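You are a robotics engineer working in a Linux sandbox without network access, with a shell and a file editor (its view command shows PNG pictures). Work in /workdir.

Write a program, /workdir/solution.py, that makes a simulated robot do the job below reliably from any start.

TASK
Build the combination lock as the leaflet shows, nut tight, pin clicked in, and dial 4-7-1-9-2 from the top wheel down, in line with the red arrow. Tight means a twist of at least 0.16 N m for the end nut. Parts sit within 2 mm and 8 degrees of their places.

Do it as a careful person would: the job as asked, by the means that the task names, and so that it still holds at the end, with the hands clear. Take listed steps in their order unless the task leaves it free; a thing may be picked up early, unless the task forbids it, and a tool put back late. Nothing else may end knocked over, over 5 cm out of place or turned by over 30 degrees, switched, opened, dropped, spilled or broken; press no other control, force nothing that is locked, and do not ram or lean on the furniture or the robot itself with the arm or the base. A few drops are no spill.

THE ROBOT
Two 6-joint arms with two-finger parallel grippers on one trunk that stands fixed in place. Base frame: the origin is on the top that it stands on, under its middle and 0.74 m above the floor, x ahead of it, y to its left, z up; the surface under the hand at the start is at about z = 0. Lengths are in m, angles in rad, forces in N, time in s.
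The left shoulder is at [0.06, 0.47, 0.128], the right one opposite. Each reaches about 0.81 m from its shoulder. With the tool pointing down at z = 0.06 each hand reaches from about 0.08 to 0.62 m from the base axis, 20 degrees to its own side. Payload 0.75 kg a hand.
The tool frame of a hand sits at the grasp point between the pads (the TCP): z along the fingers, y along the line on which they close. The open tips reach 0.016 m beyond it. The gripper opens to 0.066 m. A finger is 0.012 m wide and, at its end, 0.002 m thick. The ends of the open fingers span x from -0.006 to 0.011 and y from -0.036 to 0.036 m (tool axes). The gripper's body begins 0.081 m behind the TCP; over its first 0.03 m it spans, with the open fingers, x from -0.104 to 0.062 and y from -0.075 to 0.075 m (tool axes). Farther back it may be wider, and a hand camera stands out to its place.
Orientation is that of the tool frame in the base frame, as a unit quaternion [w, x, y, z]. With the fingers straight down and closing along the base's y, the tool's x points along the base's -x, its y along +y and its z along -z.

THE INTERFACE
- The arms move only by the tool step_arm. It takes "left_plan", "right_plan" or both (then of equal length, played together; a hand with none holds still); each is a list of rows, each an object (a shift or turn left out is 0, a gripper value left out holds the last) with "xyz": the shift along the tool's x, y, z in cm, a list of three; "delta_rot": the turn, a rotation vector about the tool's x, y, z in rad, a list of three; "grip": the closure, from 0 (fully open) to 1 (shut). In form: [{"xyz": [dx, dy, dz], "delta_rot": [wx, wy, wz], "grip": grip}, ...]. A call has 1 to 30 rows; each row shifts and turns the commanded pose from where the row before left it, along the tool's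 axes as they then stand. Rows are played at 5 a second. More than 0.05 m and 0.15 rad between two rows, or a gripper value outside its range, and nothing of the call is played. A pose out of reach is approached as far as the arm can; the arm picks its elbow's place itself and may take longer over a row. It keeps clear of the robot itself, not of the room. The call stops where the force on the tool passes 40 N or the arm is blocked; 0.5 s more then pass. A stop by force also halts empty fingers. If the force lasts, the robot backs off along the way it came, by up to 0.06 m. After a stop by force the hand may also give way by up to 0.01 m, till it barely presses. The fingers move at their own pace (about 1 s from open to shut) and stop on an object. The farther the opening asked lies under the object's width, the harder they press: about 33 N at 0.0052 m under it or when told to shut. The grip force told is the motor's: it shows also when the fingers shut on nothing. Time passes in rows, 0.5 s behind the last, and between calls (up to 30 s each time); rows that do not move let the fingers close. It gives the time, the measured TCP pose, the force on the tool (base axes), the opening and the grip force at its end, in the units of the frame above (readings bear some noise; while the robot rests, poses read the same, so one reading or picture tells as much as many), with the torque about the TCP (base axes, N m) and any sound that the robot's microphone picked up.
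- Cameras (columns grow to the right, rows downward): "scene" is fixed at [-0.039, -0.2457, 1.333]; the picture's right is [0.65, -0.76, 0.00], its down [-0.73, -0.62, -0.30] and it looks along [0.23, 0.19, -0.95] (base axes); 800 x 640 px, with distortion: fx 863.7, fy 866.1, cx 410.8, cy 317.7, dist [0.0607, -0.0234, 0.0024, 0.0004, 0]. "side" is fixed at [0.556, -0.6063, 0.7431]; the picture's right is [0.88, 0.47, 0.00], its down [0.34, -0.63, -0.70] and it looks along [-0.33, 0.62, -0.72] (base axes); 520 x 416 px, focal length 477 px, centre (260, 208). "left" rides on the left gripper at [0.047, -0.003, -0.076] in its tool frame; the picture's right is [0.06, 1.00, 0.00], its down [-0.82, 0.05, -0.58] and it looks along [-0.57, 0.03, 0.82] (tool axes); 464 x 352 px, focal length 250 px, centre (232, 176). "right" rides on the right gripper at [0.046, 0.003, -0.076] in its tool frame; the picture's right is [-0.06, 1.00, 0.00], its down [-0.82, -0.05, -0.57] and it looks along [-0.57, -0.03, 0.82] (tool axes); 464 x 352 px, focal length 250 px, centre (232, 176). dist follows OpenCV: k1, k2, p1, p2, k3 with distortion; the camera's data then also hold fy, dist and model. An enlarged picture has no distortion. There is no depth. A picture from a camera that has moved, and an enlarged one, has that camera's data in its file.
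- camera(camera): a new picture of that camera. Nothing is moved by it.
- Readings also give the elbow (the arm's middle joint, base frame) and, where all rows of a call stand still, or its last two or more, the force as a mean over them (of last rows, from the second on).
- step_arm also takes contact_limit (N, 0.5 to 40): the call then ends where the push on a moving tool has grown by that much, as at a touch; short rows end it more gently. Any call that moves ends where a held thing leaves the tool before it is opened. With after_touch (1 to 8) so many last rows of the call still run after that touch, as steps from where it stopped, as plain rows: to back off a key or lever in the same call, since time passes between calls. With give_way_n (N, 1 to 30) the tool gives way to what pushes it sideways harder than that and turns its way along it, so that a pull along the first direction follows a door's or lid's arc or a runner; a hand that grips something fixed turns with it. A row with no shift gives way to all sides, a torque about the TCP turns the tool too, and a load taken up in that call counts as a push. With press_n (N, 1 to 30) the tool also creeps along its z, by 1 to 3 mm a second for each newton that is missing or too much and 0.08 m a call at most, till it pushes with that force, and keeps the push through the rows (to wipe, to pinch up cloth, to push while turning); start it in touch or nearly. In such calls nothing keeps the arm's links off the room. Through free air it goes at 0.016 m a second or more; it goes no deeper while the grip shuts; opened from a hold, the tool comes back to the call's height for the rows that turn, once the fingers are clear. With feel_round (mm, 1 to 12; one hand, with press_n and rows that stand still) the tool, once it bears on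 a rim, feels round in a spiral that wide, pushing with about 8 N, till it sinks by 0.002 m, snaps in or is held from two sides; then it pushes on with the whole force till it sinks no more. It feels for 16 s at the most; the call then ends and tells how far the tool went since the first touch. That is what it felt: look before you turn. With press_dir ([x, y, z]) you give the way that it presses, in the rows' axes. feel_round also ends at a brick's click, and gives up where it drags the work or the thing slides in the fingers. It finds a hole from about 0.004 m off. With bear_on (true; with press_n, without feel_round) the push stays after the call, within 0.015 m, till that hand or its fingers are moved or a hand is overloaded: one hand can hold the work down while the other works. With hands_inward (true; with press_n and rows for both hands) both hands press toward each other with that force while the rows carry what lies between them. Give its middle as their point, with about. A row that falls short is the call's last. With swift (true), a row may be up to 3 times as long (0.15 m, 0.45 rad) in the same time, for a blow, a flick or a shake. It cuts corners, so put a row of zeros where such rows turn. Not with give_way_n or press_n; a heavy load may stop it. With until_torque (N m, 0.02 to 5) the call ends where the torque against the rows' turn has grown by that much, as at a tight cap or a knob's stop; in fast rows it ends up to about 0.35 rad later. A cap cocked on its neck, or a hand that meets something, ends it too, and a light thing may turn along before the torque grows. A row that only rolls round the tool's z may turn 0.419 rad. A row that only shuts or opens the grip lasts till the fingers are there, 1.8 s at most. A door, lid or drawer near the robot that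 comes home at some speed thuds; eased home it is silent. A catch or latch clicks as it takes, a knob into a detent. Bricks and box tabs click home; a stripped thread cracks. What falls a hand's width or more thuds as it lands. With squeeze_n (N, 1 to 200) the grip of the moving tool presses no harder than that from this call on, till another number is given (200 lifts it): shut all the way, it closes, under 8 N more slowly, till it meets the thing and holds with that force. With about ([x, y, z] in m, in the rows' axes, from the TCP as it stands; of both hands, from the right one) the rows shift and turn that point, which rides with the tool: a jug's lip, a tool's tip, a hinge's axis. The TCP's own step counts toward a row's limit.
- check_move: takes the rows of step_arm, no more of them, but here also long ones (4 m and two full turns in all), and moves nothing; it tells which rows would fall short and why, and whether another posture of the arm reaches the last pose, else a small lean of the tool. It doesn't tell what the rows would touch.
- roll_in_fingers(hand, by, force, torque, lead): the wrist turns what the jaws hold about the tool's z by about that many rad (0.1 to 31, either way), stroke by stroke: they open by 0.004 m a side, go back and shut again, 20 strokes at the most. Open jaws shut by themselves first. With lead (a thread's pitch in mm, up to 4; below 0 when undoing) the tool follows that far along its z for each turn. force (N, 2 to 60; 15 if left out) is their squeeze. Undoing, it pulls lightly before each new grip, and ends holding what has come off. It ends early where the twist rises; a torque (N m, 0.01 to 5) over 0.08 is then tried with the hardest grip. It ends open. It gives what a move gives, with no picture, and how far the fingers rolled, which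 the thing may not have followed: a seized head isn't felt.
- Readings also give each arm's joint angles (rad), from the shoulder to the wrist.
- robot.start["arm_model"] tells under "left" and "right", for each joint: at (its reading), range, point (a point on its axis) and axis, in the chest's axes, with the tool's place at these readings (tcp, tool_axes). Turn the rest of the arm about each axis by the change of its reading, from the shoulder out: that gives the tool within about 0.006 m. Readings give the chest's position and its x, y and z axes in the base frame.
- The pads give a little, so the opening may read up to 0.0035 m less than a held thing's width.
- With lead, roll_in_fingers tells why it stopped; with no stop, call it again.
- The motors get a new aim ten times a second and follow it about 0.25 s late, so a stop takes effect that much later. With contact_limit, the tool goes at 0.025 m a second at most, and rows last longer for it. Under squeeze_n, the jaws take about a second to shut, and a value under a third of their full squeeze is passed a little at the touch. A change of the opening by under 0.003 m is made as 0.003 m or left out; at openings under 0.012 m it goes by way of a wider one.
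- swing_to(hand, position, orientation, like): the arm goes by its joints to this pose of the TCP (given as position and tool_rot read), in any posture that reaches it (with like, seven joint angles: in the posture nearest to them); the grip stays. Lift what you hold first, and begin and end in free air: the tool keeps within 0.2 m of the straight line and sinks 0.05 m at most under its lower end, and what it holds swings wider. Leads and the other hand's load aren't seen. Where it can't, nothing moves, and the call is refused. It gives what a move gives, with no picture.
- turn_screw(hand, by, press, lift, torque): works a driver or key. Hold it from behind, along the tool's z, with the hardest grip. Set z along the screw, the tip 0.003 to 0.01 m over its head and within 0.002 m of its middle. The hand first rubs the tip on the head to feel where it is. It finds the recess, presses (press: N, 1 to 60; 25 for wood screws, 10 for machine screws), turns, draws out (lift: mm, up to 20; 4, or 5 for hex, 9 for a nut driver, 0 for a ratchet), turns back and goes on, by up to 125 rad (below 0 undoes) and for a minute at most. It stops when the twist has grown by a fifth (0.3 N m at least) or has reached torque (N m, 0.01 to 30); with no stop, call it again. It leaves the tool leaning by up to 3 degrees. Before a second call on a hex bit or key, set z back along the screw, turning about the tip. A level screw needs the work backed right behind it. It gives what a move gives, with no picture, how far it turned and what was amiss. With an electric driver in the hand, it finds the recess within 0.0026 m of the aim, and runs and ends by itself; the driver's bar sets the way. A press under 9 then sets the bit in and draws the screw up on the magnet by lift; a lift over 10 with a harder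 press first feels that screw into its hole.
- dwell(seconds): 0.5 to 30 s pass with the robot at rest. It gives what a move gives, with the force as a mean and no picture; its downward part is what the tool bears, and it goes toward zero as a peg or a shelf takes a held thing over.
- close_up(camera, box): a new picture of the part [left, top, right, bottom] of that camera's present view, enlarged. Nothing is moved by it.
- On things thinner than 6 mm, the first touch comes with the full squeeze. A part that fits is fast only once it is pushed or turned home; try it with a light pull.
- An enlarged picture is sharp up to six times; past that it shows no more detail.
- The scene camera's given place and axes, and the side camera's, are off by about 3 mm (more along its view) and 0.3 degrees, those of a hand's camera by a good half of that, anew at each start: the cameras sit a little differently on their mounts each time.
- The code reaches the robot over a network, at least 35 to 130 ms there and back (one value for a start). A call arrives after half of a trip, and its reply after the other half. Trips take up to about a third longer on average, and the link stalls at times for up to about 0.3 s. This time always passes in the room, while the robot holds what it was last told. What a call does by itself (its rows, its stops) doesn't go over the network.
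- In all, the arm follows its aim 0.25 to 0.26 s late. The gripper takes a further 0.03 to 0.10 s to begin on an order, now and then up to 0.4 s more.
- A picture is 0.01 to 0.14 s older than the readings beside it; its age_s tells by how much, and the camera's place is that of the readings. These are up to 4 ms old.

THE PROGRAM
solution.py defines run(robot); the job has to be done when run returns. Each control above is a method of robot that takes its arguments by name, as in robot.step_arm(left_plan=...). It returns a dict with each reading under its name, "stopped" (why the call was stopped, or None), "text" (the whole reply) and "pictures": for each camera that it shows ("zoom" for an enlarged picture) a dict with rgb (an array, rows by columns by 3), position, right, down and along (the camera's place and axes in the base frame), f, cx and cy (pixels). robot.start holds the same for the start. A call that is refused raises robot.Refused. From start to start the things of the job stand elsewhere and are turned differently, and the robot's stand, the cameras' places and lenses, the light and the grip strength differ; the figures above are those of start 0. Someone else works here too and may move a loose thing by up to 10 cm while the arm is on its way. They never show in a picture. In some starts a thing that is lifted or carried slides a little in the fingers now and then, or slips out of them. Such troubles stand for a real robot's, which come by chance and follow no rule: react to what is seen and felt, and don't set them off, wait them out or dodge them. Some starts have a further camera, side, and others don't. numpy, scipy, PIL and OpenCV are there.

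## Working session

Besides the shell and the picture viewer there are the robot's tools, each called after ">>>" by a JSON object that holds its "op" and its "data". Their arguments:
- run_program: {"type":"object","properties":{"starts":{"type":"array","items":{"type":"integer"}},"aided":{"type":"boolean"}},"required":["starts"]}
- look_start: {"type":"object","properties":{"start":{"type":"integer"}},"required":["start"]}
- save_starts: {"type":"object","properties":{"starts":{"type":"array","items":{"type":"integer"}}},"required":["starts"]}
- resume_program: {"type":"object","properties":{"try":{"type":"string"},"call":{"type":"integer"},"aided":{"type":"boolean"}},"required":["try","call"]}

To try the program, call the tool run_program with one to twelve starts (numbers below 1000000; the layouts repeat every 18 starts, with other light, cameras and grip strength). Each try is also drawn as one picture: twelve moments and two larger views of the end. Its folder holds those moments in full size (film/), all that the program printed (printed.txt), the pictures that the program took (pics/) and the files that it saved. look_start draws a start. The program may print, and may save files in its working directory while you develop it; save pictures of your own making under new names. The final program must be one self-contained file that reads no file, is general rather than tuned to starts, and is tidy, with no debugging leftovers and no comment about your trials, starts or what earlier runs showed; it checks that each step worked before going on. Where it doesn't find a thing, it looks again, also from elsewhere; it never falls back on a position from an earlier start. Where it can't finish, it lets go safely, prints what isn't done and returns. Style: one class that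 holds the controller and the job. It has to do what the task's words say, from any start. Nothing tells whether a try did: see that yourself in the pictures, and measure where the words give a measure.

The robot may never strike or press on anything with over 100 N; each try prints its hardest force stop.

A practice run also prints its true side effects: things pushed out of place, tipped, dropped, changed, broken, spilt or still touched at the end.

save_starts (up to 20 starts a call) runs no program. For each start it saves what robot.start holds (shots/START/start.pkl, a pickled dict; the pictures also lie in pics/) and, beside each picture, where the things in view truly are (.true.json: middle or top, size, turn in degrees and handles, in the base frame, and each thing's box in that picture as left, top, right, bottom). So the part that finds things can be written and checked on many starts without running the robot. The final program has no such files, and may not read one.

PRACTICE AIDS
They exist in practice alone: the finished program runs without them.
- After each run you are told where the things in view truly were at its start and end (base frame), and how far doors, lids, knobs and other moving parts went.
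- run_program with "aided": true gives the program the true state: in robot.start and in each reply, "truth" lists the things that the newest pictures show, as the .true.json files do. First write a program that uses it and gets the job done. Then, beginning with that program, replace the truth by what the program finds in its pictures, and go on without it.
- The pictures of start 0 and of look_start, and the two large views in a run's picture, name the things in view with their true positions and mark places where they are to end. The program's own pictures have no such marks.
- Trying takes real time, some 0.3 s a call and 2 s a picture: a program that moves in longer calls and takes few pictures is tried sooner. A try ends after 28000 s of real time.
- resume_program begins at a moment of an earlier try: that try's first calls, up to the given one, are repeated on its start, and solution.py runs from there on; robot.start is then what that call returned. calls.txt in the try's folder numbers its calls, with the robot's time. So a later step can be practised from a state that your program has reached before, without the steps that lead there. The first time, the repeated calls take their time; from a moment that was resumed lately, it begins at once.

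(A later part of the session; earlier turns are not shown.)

```bash
cd /workdir && sed -n 470,800p src_backup5/40_class.py
```

```text
    # ------------------------------------------------------------ picking and placing

    def grasp_pose(self, part, yaw, lean):
        tips = (PARTS[part.kind].tips + 5 * abs(np.sin(lean))) * MM
        return tool_pose(carry(part.frame, [0, 0, tips]), yaw, lean, 0.5 if part.kind == "nut" else PAD_X)

    def strain(self, arm, tool, above=0.04):
        """How awkward a pose is for the arm; infinite where it is out of reach."""
        need = max(stretch(arm.chain, tool), stretch(arm.chain, lift(tool, above)))
        twist = abs(wrap(np.arctan2(-tool[0, 1], tool[1, 1]) - bearing(arm.chain, tool[:3, 3])))
        if need > 0.975 or need < 0.3 or twist > 2.8:
            return np.inf
        return 30 * max(need - 0.93, 0) + 0.08 * twist ** 2

    def mounting_turn(self, arm, hold, keyed=True):
        """The best turn of a part held so about the lock's axis, and how awkward mounting it then is."""
        turns = np.arange(24) * np.pi / 12
        if keyed and STACK[self.count] in KEYED:
            turns = [0, np.pi] if STACK[self.count] == "hub" else [MOUNTED[self.count // 2]]
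        options = []
        for angle in turns:
            tool = arm.lock @ upright([0, 0, (SPINDLE_TOP + 4) * MM], angle) @ invert(hold)
            aside = wrap(np.arctan2(-tool[0, 1], tool[1, 1]) - 0.8 * bearing(arm.chain, arm.lock[:3, 3]))
            options.append((self.strain(arm, tool, 0.012) + 0.5 * aside ** 2, angle))
        return min(options)[::-1]

    def plan_grasp(self, arm, part, to_mount):
        """The best way for arm to take part: its cost and the tool's pose, or None."""
        boxes, balls, options = hand_boxes(PARTS[part.kind].opening), self.obstacles(arm, but=part), []
        keyed = part.kind == "hub" or part.kind == "wheel" and not part.surveyed
        for lean in PARTS[part.kind].leans if to_mount else (-0.35, -0.55, -0.75, -0.17, 0.0):
            mounting = None
            for yaw in np.arange(36) * np.pi / 18:
                tool = self.grasp_pose(part, yaw, lean)
                cost = self.strain(arm, tool, 0.06 if part.kind == "pin" else 0.04)
                if not np.isfinite(cost):
                    continue
                if to_mount and (mounting is None or keyed):
                    mounting = self.mounting_turn(arm, invert(tool) @ part.frame, keyed)[1]
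                cost += mounting + 2 * abs(lean) if to_mount else 4 * abs(lean + 0.4)
                cost += sum(penalty for other, penalty in arm.tried
                            if np.linalg.norm(offset(tool, other) * [20, 20, 20, 3, 3, 3]) < 1)
                if np.isfinite(cost):
                    room = min(clearance(lift(tool, height), boxes, balls) for height in (0, 0.02, 0.04))
                    if room > 2 * MM:
                        options.append((cost + 150 * max(0.012 - room, 0), tool))
        for cost, tool in sorted(options, key=lambda option: option[0]):
            if posture(arm.chain, tool, arm.errors) is not None:
                return Record(cost=cost, tool=tool, arm=arm, part=part)
        return None

    def best_grasp(self, kind, to_mount):
        """The cheapest grasp of a part of that kind, if possible of one that a hand has seen.

        The nut is left to an arm that reaches the lock with ease."""
        enough = max(0.88, min(map(self.stretch_at_lock, self.arms))) if kind == "nut" and to_mount else np.inf
        parts = [part for part in self.loose if part.kind == kind]
        plans = [self.plan_grasp(arm, part, to_mount) for arm in self.arms if self.stretch_at_lock(arm) <= enough
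                 for part in [part for part in parts if not part.surveyed] or parts]
        return min((plan for plan in plans if plan is not None), key=lambda plan: plan.cost, default=None)

    def hover(self, arm, part, to_mount):
        """Brings the open hand over a part for the best grasp that the robot allows; gives that plan, or None."""
        for _ in range(30):
            plan, height = self.plan_grasp(arm, part, to_mount), 0.06 if len(arm.sightings) < 3 else 0.035
            if plan is None:
                break
            while stretch(arm.chain, lift(plan.tool, height)) > 0.975:
                height -= 0.004
            if self.travel(arm, lift(plan.tool, height), PARTS[part.kind].opening + 8, height + 0.012):
                return plan
            arm.tried.append((plan.tool, np.inf))
        return None

    def pick(self, arm, part, to_mount):
        """Takes a loose part and lifts it; tells whether the hand holds it."""
        kind = PARTS[part.kind]
        for _ in range(3):
            plan, planned, practised = self.hover(arm, part, to_mount), part.frame, len(arm.sightings) > 2
            if plan is None or not self.sight_part(arm, part):
                return False
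            change = offset(part.frame, planned)
            turned = to_mount and part.kind in KEYED and abs(wrap(change[5], KEYED[part.kind])) > 0.3
            if practised and np.linalg.norm(change[:2]) < 0.012 and not turned:
                break
        goal = nudge(plan.tool, np.r_[change[:2], 0, 0, 0, 0])
        arm.tried.append((goal, 1.0))
        self.steer(arm, lift(goal, 0.016), opening=kind.opening)
        self.settle(arm, goal, 1.2 * MM)
        if self.lower(arm, lift(goal, -0.6 * MM), 0.009, 0.011) > 0.004:
            self.rise(arm, 0.03)
            return False
        if not self.take(arm, part.kind, part.frame):
            self.let_go(arm, 0.035)
            return False
        self.loose = [other for other in self.loose if other is not part]
        self.rise(arm, 0.045 if part.kind == "pin" else 0.035)
        return self.sight_held(arm)

    def take(self, arm, kind, frame):
        """Shuts the fingers on a part at frame; tells whether they hold it."""
        self.grip(arm, 0)
        arm.held = Record(kind=kind, frame=invert(self.tool(arm)) @ frame, origin=frame)
        arm.held.frame[1, 3] = 0
        return self.holds(arm)

    def let_go(self, arm, rise):
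        self.grip(arm, PARTS[arm.held.kind].opening)
        arm.held = None
        self.rise(arm, rise)

    def free_spot(self, arm):
        """Where arm can lay down what it holds so that it is best mounted from there: the part's pose, or None."""
        balls, boxes, options = self.obstacles(arm), hand_boxes(PARTS[arm.held.kind].opening), []
        low = balls[balls[:, 2] < 0.1]
        nearer = min(self.arms, key=self.stretch_at_lock)
        for spot in (np.array([x, y, 0]) for x in np.arange(0.08, 0.5, 0.02) for y in np.arange(-0.3, 0.31, 0.02)):
            room = np.min(np.linalg.norm(low[:, :2] - spot[:2], axis=1) - low[:, 3])
            ahead = upright(spot, yaw_of(tool_pose(spot, bearing(arm.chain, spot), 0) @ arm.held.frame))
            cost = (self.strain(nearer, tool_pose(spot, bearing(nearer.chain, spot), 0), 0.06)
                    + self.strain(arm, ahead @ invert(arm.held.frame)) + 40 * max(0.07 - room, 0))
            if room > 0.033 and np.isfinite(cost):
                options.append((cost + 0.5 * np.linalg.norm(spot - self.lock[:3, 3]), ahead))
        found = []
        for cost, ahead in sorted(options, key=lambda option: option[0])[:25]:
            for frame in (ahead @ upright([0, 0, 0], angle) for angle in (0, 0.4, -0.4, 0.8, -0.8)):
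                tool = frame @ invert(arm.held.frame)
                if (np.isfinite(self.strain(arm, tool)) and posture(arm.chain, tool, arm.errors) is not None
                        and min(clearance(lift(tool, height), boxes, balls) for height in (0, 0.02, 0.04)) > 0.012):
                    plan = self.plan_grasp(nearer, Record(kind=arm.held.kind, frame=frame, surveyed=False), True)
                    found += [(cost + plan.cost, frame)] if plan is not None else []
                    break
            if len(found) == 5:
                break
        return min(found, key=lambda option: option[0], default=(0, None))[1]

    def lay_down(self, arm):
        """Lays the held ring on a free spot of the table, or else puts the part back; tells whether it did."""
        origin, is_pin = arm.held.origin, arm.held.kind == "pin"
        for spot in [origin] if is_pin else [self.free_spot(arm), origin if origin[2, 3] < MM else None]:
            if (spot is not None and self.holds(arm)
                    and self.travel(arm, lift(spot, 0.04 if is_pin else 0.03) @ invert(arm.held.frame)) and self.holds(arm)):
                break
        else:
            return False
        self.sight_held(arm)
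        goal = spot @ invert(arm.held.frame)
        self.lower(arm, lift(goal, 0.004))
        self.lower(arm, lift(goal, -0.007), 0.005)
        there = self.tool(arm) @ arm.held.frame
        self.loose.append(Record(kind=arm.held.kind, frame=upright(np.r_[there[:2, 3], spot[2, 3]], yaw_of(there)),
                                 surveyed=False))
        self.let_go(arm, 0.035)
        return True

    def fetch(self, kind):
        """Gets a part into a hand that can mount it, by way of a free spot if need be; gives that arm, or None."""
        plan = self.best_grasp(kind, True)
        if kind == "wheel" and plan is not None and plan.cost <= AWKWARD:  # its digits decide how it is best taken
            if not (self.take_over(plan.arm) and self.hover(plan.arm, plan.part, True)
                    and self.sight_part(plan.arm, plan.part)):
                return None
            plan = self.best_grasp(kind, True)
        if kind != "pin" and (plan is None or plan.cost > AWKWARD):
            relay = self.best_grasp(kind, False)
            if relay is not None:
                self.make_room(relay.arm)
                if not (self.pick(relay.arm, relay.part, False) and self.lay_down(relay.arm)):
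                    return None
                plan = self.best_grasp(kind, True)
        if plan is not None and self.take_over(plan.arm) and self.pick(plan.arm, plan.part, True):
            return plan.arm
        return None

    # ------------------------------------------------------------ the hand round the spindle

    def straddle_pose(self, arm, tips, twist=0.0, back=0.0):
        """The tool on the lock's axis, its fingertips at that height (mm), rolled clockwise by twist."""
        heading = bearing(arm.chain, arm.lock[:3, 3])
        spot = carry(arm.lock, [0, 0, tips * MM]) - back * np.array([np.cos(heading), np.sin(heading), 0])
        return tool_pose(spot, heading - twist, 0, 0)

    def twist(self, arm):
        return yaw_of(invert(self.straddle_pose(arm, 0)) @ self.tool(arm))

    def roll_to(self, arm, twist, step=0.4, **options):
        change, lead = twist - self.twist(arm), yaw_of(invert(arm.read) @ arm.aim)
        return self.roll(arm, change - lead + np.sign(change) * ROLL_LAG, step, **options)

    def on_axis(self, arm, frame, below):
        """The height (mm) of a frame that rides with the tool, if it is at the spindle and below that; else None."""
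        place = carry(invert(arm.lock) @ self.tool(arm), frame[:3, 3]) / MM
        return place[2] if np.hypot(*place[:2]) < 20 and place[2] < below else None

    def straddle(self, arm):
        """Brings the open hand round the spindle from the side."""
        if self.on_axis(arm, FINGERTIPS, ENTRY_TIPS + 5) is None or self.tool(arm)[2, 2] > -0.995:
            self.back_out(arm)
            if not self.travel(arm, self.straddle_pose(arm, ENTRY_TIPS, back=0.05), WIDE):
                raise RuntimeError("the %s arm finds no way to the lock" % arm.name)
            self.steer(arm, self.straddle_pose(arm, ENTRY_TIPS), 0.01)
        if arm.gap < WIDE - 10:
            self.grip(arm, WIDE)

    def back_out(self, arm):
        """Takes the hand, and what it holds, clear of the spindle."""
        if arm.lock is None:
            return
        lowest = self.on_axis(arm, FINGERTIPS if arm.held is None else arm.held.frame, SPINDLE_TOP + 5)
        if lowest is not None:
            self.rise(arm, (SPINDLE_TOP + 10 - lowest) * MM)
        if arm.held is None and self.on_axis(arm, FINGERTIPS, self.lock_top() + 3) is not None:
            tool = self.tool(arm)
            slot = unit(tool[:3, 0] * [1, 1, 0])
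            self.steer(arm, nudge(tool, np.r_[0.05 * slot * np.sign(slot @ (arm.chain.shoulder - tool[:3, 3])), 0, 0, 0]), 0.01)

    def roll_room(self, arm, tips):
        """The least and the greatest twist that the hand round the spindle has room for."""
        boxes, balls, ends = hand_boxes(WIDE), self.obstacles(arm), []
        balls = balls[np.linalg.norm(balls[:, :2] - arm.lock[:2, 3], axis=1) > 0.06]
        for way in (-1, 1):
            twists = [0.3 * way]
            for twist in way * np.arange(0.4, 2.55, 0.1):
                if min(clearance(self.straddle_pose(arm, z, twist), boxes, balls) for z in (tips, ENTRY_TIPS)) < 0.012:
                    break
                twists.append(twist)
            while len(twists) > 3 and not self.allowed(arm, [
                    arm.aim @ upright([0, 0, 0], share * (twists[-1] - self.twist(arm))) for share in np.linspace(0.1, 1, 10)]):
                del twists[-3:]
            ends.append(twists[-1])
        return ends

    def surround(self, arm, twist, low, high, pad_x=0.0):
        """Centres the open hand on the spindle at that twist, its tips between two heights; tells whether it did."""
        self.settle(arm, self.straddle_pose(arm, high, self.twist(arm)), 2 * MM)
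        self.roll_to(arm, twist)
        goal = self.straddle_pose(arm, (low + high) / 2, twist) @ pose([-pad_x * MM, 0, 0])
        if self.miss(arm, goal)[2] < -6 * MM:
            self.settle(arm, goal, 1.5 * MM)
            self.lower(arm, goal)
        for attempt in range(12):
            miss = self.miss(arm, goal)
            level = abs(miss[2]) < (high - low) / 2 * MM
            if level and np.hypot(*miss[:2]) < (0.9 if attempt < 6 else 1.6) * MM and abs(miss[3:]).max() < 0.03:
                return True
            self.steer(arm, lift(goal, -miss[2] * level))
        return False

    def retake(self, arm, height):
        """Takes hold of the next part where it hangs on the spindle."""
        kind = STACK[self.count]
        self.straddle(arm)
        self.surround(arm, 0.0, height + PARTS[kind].tips - 0.5, height + PARTS[kind].tips + 4)
        if not self.take(arm, kind, arm.lock @ upright([0, 0, height * MM])):
            self.let_go(arm, 0.0)

    # ------------------------------------------------------------ building

    def aim_at_lock(self, arm, angle, height):
        """Looks at the held part and the lock; gives the tool's pose for the part at height on the spindle."""
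        view = self.look(arm, carry(arm.lock, [0, 0, 0.06]), 0.065)
        if not self.sight_held(arm):
            return None
        self.hide_held(arm, view)
        lock = self.sight_lock(arm, view)
        return (arm.lock if lock is None else lock) @ upright([0, 0, height * MM], angle) @ invert(arm.held.frame)

    def pass_rim(self, arm, angle, rim, depth):
        """Gets the held part past an edge at height rim by depth (mm), feeling for the way with small offsets."""
        for x, y, twist in PECKS:
            goal = self.aim_at_lock(arm, angle + twist * (arm.held.kind == "hub"), rim)
            if goal is None:
                return False
            goal = nudge(goal, np.r_[arm.lock[:3, :3] @ [x * MM, y * MM, 0], 0, 0, 0])
            if self.settle(arm, goal, 1.5 * MM):
                self.lower(arm, lift(goal, 3.5 * MM))
                self.settle(arm, goal, 0.7 * MM, 4)
                if self.lower(arm, lift(goal, -depth * MM), 0.005) < (depth - min(depth / 2, 3.5)) * MM:
                    return True
            self.rise(arm, 7 * MM)
        return False

    def enter(self, arm, depth):
        """Carries the held part over the spindle and past its top; gives the part's turn about it, or None."""
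        self.back_out(arm)
        angle, _ = self.mounting_turn(arm, arm.held.frame)
        over = arm.lock @ upright([0, 0, (SPINDLE_TOP + 12) * MM], angle) @ invert(arm.held.frame)
        beside = nudge(over, np.r_[0.04 * unit((arm.chain.shoulder - arm.lock[:3, 3]) * [1, 1, 0]), 0, 0, 0])
        if not self.travel(arm, beside):
            return None
        for _ in range(3):
            if self.miss(arm, beside)[2] > 2.5 * MM:
                self.steer(arm, beside)
        self.steer(arm, over, 0.01)
        return angle if self.pass_rim(arm, angle, SPINDLE_TOP, depth) else None

    def thread_on(self, arm):
        """Puts the held ring on the spindle and carries it down to its seat; tells whether it let go of it there."""
        kind, seat = STACK[self.count], SEATS[self.count]
        angle = self.enter(arm, 7)
        if angle is None or kind != "collar" and not self.pass_rim(arm, angle, FLATS_TOP if kind == "hub" else seat + 9, 7):
            return False
        here = self.tool(arm)
        goal = lift(here, seat * MM - (here @ arm.held.frame)[2, 3])
        for twist in (0, 0.02, -0.02, 0):
            if self.lower(arm, goal, 0.008) < 3 * MM:
                break
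            self.rise(arm, 4 * MM)
            goal = self.aim_at_lock(arm, angle + twist, seat)
            if goal is None:
                return False
        self.let_go(arm, 0.0)
        self.back_out(arm)
        return True

    def grip_nut(self, arm):
        """Shuts the fingers round the spindle; tells whether it is the nut that they have."""
        self.grip(arm, 0)
        return -3.5 < arm.gap - PARTS["nut"].width < 0.7

    def ease_round(self, arm, angle):
        """Rolls clockwise by angle in short steps; tells whether it went without the twist rising."""
        torques, count = [0.11], int(angle / 0.18) + 1
        for _ in range(count):
            if not self.roll(arm, angle / count, 0.06) or arm.torque > np.median(torques) + 0.12:
                return False
            torques.append(arm.torque)
        return True

    def run_nut(self, arm, angle, gently=False):
        """Turns the nut clockwise by angle, stroke by stroke; tells whether it ran freely."""
```

```bash
cd /workdir && sed -n 800,1090p src_backup5/40_class.py
```

```text
        """Turns the nut clockwise by angle, stroke by stroke; tells whether it ran freely."""
        self.straddle(arm)
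        start, end = self.roll_room(arm, NUT_TIPS[0])[::int(np.sign(angle))]
        left, free, limit = angle / (end - start), True, 0.13 if angle > 0 else 0.4
        for _ in range(int(left) + 5):
            if left > 0.02 and free and self.surround(arm, start, *NUT_TIPS):
                if self.grip_nut(arm):
                    stroke = min(left, 1) * (end - start)
                    free = self.ease_round(arm, stroke) if gently else self.roll(arm, stroke, 0.3, until_torque=limit)
                    left -= 1
                self.grip(arm, PARTS["nut"].opening)
        return free

    def tighten(self, arm):
        """Twists the seated nut in small steps, well past tight; gives the torque that it bore beyond the wrist's own."""
        self.straddle(arm)
        if not self.surround(arm, -0.4, *NUT_TIPS, PAD_X):
            return 0.0
        idle, torques = [], [0.0] * 5
        for _ in range(7):
            self.roll(arm, 0.02)
            idle.append(arm.torque)
        if self.grip_nut(arm):
            while len(torques) < 28 and np.mean(torques[-3:]) < TIGHT_AIM and self.roll(arm, 0.015):
                torques.append(arm.torque - np.mean(idle[2:]))
        self.grip(arm, PARTS["nut"].opening)
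        return max(np.mean(torques[-3:]), np.convolve(torques, np.ones(5) / 5).max())

    def screw_on(self, arm):
        """Starts the held nut on the thread, runs it down, slowly at last, and tightens it; tells whether it is tight."""
        height = self.on_axis(arm, arm.held.frame, SPINDLE_TOP - 2.5)
        if height is not None:
            self.lower(arm, lift(self.tool(arm), -4 * MM))
        elif self.enter(arm, 5.5) is None:
            return False
        brisk = 2 * np.pi * ((THREAD_TOP - 0.4 if height is None else height - 1) - SEATS[self.count]) / THREAD_PITCH
        start = self.twist(arm)
        if brisk > 6 and np.linalg.norm(arm.held.frame[:2, 3]) < 2.5 * MM:
            self.roll_to(arm, self.roll_room(arm, NUT_TIPS[0])[1], 0.1, until_torque=0.13)
        brisk -= self.twist(arm) - start
        self.let_go(arm, 0.0)
        free, borne = brisk < 0.5 or self.run_nut(arm, brisk), []
        for _ in range(10):
            free = free and self.run_nut(arm, 4.5, gently=True)
            if not self.seated(self.sight_mounted(arm)):
                if not free:
                    self.run_nut(arm, -np.pi)
                return False
            if not free:
                borne.append(self.tighten(arm))
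                if max(borne) > TIGHT * (1.35 if len(borne) < 3 else 1.15):
                    return True
            free = True
        return False

    def press_home(self, arm, floor):
        """Pushes down harder and harder till the pin clicks or the tips near floor (mm); tells whether it clicked."""
        goal, sag = self.tool(arm), arm.sag
        for _ in range(25):
            clicked = "snap" in arm.heard or "click" in arm.heard
            if clicked or arm.force[2] > 34 or (self.tool(arm) @ FINGERTIPS)[2, 3] < floor * MM:
                break
            self.steer(arm, lift(goal, -self.miss(arm, goal)[2] - 4 * MM), 0.004)
        for share in (0.5, 0.5, 0):
            arm.sag = sag + share * (arm.sag - sag)
            self.steer(arm, lift(goal, -self.miss(arm, goal)[2]))
        return clicked

    def push_in(self, arm):
        """Sets the held pin into the spindle and pushes it home, if need be with the palm; tells whether it clicked."""
        if self.on_axis(arm, arm.held.frame, SPINDLE_TOP - 8) is None:
            arm.heard = ""
            if self.enter(arm, 9) is None:
                return False
        here = self.tool(arm)
        goal = lift(here, SEATS[-1] * MM - (here @ arm.held.frame)[2, 3])
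        self.lower(arm, goal, 0.006)
        self.settle(arm, goal, 1.5 * MM, 2)
        clicked = self.holds(arm) and self.press_home(arm, SPINDLE_TOP + 3)
        deep = self.holds(arm) and self.miss(arm, goal)[2] > -8 * MM
        self.grip(arm, WIDE)
        arm.held = None
        if deep and not clicked:
            self.straddle(arm)
            if self.surround(arm, 0.0, 66, 76):
                self.lower(arm, self.straddle_pose(arm, SEATS[1]), 0.006)
                clicked = self.press_home(arm, SEATS[1])
        self.rise(arm, 0.025)
        return clicked

    def mount(self, arm):
        """Brings the held part to its place; tells whether it is seen there."""
        kind = STACK[self.count]
        for _ in range(3):
            done = self.holds(arm) and {"nut": self.screw_on, "pin": self.push_in}.get(kind, self.thread_on)(arm)
            if self.holds(arm):
                if kind != "pin":
                    return False
                continue
            if arm.held is not None:
                self.let_go(arm, 0.0)
                self.back_out(arm)
            height = self.sight_mounted(arm)
            if self.seated(height) and (done if kind in ("nut", "pin") else kind != "wheel" or self.runs_free(arm)):
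                return True
            if height is not None:
                arm = self.arm_for_lock()
                self.retake(arm, height)
            if arm.held is None or kind not in ("nut", "pin"):
                return False
        return False

    def empty_hands(self):
        for arm in self.arms:
            if self.holds(arm) and (arm.held.kind != "nut" or self.on_axis(arm, arm.held.frame, SPINDLE_TOP - 3) is None):
                self.back_out(arm)
                self.lay_down(arm)
            if arm.held is not None:
                self.let_go(arm, 0.0)

    def add_part(self):
        """Gets the next part to its place; after a setback it looks afresh at where everything is."""
        kind = STACK[self.count]
        for arm in self.arms:
            arm.tried = []
        for _ in range(10):
            arm = self.fetch(kind) if any(part.kind == kind for part in self.loose) else self.arm_for_lock()
            if arm is not None and self.mount(arm):
                return
            self.empty_hands()
            self.survey()
        raise RuntimeError("the %s does not get to its place" % kind)

    # ------------------------------------------------------------ dialling

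    def read_wheels(self, arm, wheels, views):
        """The counterclockwise turns that wheels still need, from that many views at least; None where in doubt."""
        scores, turns = [], [None]
        for yaw, lean in ((-0.2, -0.4), (-0.8, -0.4), (0.4, -0.4), (-0.5, -0.25), (-1.2, -0.4), (0.1, -0.6)):
            if self.visit_lock(arm, yaw, lean, 0.035, 0.145):
                view = self.look(arm, carry(arm.lock, [0, 0, 0.07]), 0.048)
                lock = self.sight_lock(arm, view, more=1)
                lock = arm.lock if lock is None else lock
                if self.count == len(STACK):
                    lock = fit_shape([view], stack_shape, lock, STACK_PLAY, widths=(8, 6, 4, 3, 2, 2)).frame
                scores.append([wheel_scores(view, lock @ upright([0, 0, SEATS[2 * wheel + 1] * MM], DIALLED[wheel]))
                               for wheel in wheels])
                turns = [best_turn(wheel) for wheel in zip(*scores)]
            if len(scores) >= views and None not in turns:
                return -np.array(turns)
        return None

    def runs_free(self, arm):
        """Whether the wheel just put on can be dialled from where it stands."""
        wheel = self.count // 2
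        turns = self.read_wheels(arm, [wheel], 1)
        return turns is None or abs(turns[0]) < 0.1 or abs(DIALLED[wheel] - turns[0] - FREE_RUNNING[wheel]) < 0.24

    def turn_wheel(self, arm, wheel, angle, ease):
        """Turns a wheel clockwise by angle; with ease it lifts it a little, which frees a wheel that binds."""
        seat = SEATS[2 * wheel + 1]
        self.straddle(arm)
        angle = np.clip(angle, -1, 1)
        twist, tips = -angle / 2, (seat - 1.5, seat + 2.5)
        if wheel == 0:  # the palm meets the pin before the tips are all the way down
            self.surround(arm, twist, seat + 10, seat + 22)
            lowest = seat + 2 + self.lower(arm, self.straddle_pose(arm, seat + 2, twist), 0.005) / MM
            tips = (lowest - 3, lowest + 0.9)
        if self.surround(arm, twist, *tips):
            self.grip(arm, 0)
            end, level = self.twist(arm) + angle, self.tool(arm)[2, 3]
            for _ in range(5 * ease):
                if self.tool(arm)[2, 3] < level + 0.6 * MM:
                    self.play(arm, [lift(arm.aim, 1.5 * MM)])
            self.roll_to(arm, end, 0.06, until_torque=0.15)
            self.grip(arm, WIDE)

    def dial(self):
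        """Sets the wheels from the top one down and reads them; a wheel that its neighbour took along is set again."""
        arm, tries = self.arm_for_lock(), np.zeros(len(CODE), int)
        for _ in range(20):
            turns = self.read_wheels(arm, range(len(CODE)), 2)
            if turns is None:
                raise RuntimeError("the wheels cannot be read")
            limits = np.interp(tries, [0, 4], [DIAL_AIM, DIAL_LIMIT])
            if abs(turns[0]) > limits[0]:  # the pads hold the two lowest wheels together
                turns[1] -= turns[0]
            wrong = np.flatnonzero(abs(turns) > limits)
            if not len(wrong):
                return
            for wheel in wrong[:1] if tries.any() else wrong[::-1]:
                self.turn_wheel(arm, wheel, -turns[wheel] + 0.02 * np.sign(turns[wheel]), tries[wheel] > 1)
                tries[wheel] += 1
        raise RuntimeError("the wheels do not get to the code")

    # ------------------------------------------------------------ finding things

    def tiles(self, camera, count):
        """A fixed camera's whole picture, and count by count enlarged ones that cover it."""
        whole, share = make_view(self.robot.camera(camera=camera)["pictures"][camera]), 4 / (3 * count)
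        corners = [whole.size * [a, b] for a in np.linspace(0, 1 - share, count) for b in np.linspace(0, 1 - share, count)]
        boxes = [np.r_[corner, corner + share * whole.size].round().tolist() for corner in corners]
        return whole, [make_view(self.robot.close_up(camera=camera, box=box)["pictures"]["zoom"]) for box in boxes]

    def outlooks(self):
        """Pictures of the table: by the fixed cameras, with the arms parked in two ways, then by the hands."""
        for swing, camera, count in ((0.45, "scene", 4), (0.45, "side", 3), (1.1, "scene", 4)):
            if camera in self.robot.start["pictures"]:
                for arm in self.arms:
                    self.park(arm, swing)
                yield self.tiles(camera, count)
        for arm in self.arms if self.lock is not None else []:
            spots = [np.array([x, y * np.sign(arm.chain.shoulder[1]), 0])
                     for x in np.arange(0.08, 0.5, 0.12) for y in np.arange(0.02, 0.45, 0.12)]
            for spot in sorted(spots, key=lambda spot: np.linalg.norm(spot - self.lock[:3, 3])):
                if any(part.kind == STACK[self.count] for part in self.loose):
                    return
                heading = bearing(arm.chain, spot)
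                self.make_room(arm)
                if self.travel(arm, tool_pose(spot + [-0.02 * np.cos(heading), -0.02 * np.sin(heading), 0.18], heading, -0.1)):
                    view = self.look(arm, spot, 0.09)
                    yield view, [view]

    def is_clear(self, spot):
        """Whether nothing that is known stands at a spot of the table."""
        taken = [(self.lock, 0.04), (self.stand, 0.035)] + [(part.frame, 0.022) for part in self.loose]
        if self.leaflet is not None:
            ahead, aside, _ = carry(invert(self.leaflet), spot)
            if ahead > 0 and abs(aside) < 0.21:
                return False
        return all(frame is None or np.linalg.norm(spot[:2] - frame[:2, 3]) > room for frame, room in taken)

    def survey(self):
        """Finds the lock, the leaflet and the parts still to be mounted; while one is missing it looks on."""
        self.loose = []
        for whole, views in self.outlooks():
            table = table_colour(whole)
            for view in views:
                view.table = table
            if self.lock is None:
                self.lock = self.arms[0].lock = self.arms[1].lock = find_lock(views)
                if self.lock is None:
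                    continue
            if self.leaflet is None:
                self.leaflet = find_leaflet(whole, views)
            for view in views:
                hide(view, carry(self.lock, np.vstack([circle(19, 20), circle(19, self.lock_top())])[:, :3]))
            missing = list(STACK[self.count:])
            for part in self.loose:
                missing.remove(part.kind)
            stand = find_stand(views) if "pin" in missing else None
            if stand is not None:
                self.stand = stand
                self.loose.append(Record(kind="pin", frame=lift(stand, PIN_REST * MM), surveyed=True))
            self.loose += find_rings(views, missing, self.is_clear)
            if len(self.loose) == len(STACK) - self.count and self.leaflet is not None:
                return
        if self.lock is None:
            raise RuntimeError("the lock is nowhere to be seen")

    # ------------------------------------------------------------ the job

    def work(self):
        try:
            self.survey()
            for arm in self.arms:
                self.sight_fingers(arm)
            while self.count < len(STACK):
                self.add_part()
                self.count += 1
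            self.dial()
        except (RuntimeError, self.robot.Refused) as trouble:
            print("Not done: %s; left to do: %s." % (trouble, ", ".join(STACK[self.count:] + ["dialling"])))
        self.withdraw()

    def withdraw(self):
        try:
            self.empty_hands()
            for arm in self.arms:
                self.park(arm)
        except (RuntimeError, self.robot.Refused) as trouble:
            print("The hands are not parked: %s." % trouble)


def run(robot):
    LockBuilder(robot).work()
```

```bash
cd /workdir && cat src_backup5/*.py > solution.py && python3 -c "import ast;ast.parse(open('solution.py').read())" && cp solution.py final_v5.py && wc solution.py
```

```text
 1820 11505 93300 solution.py
```

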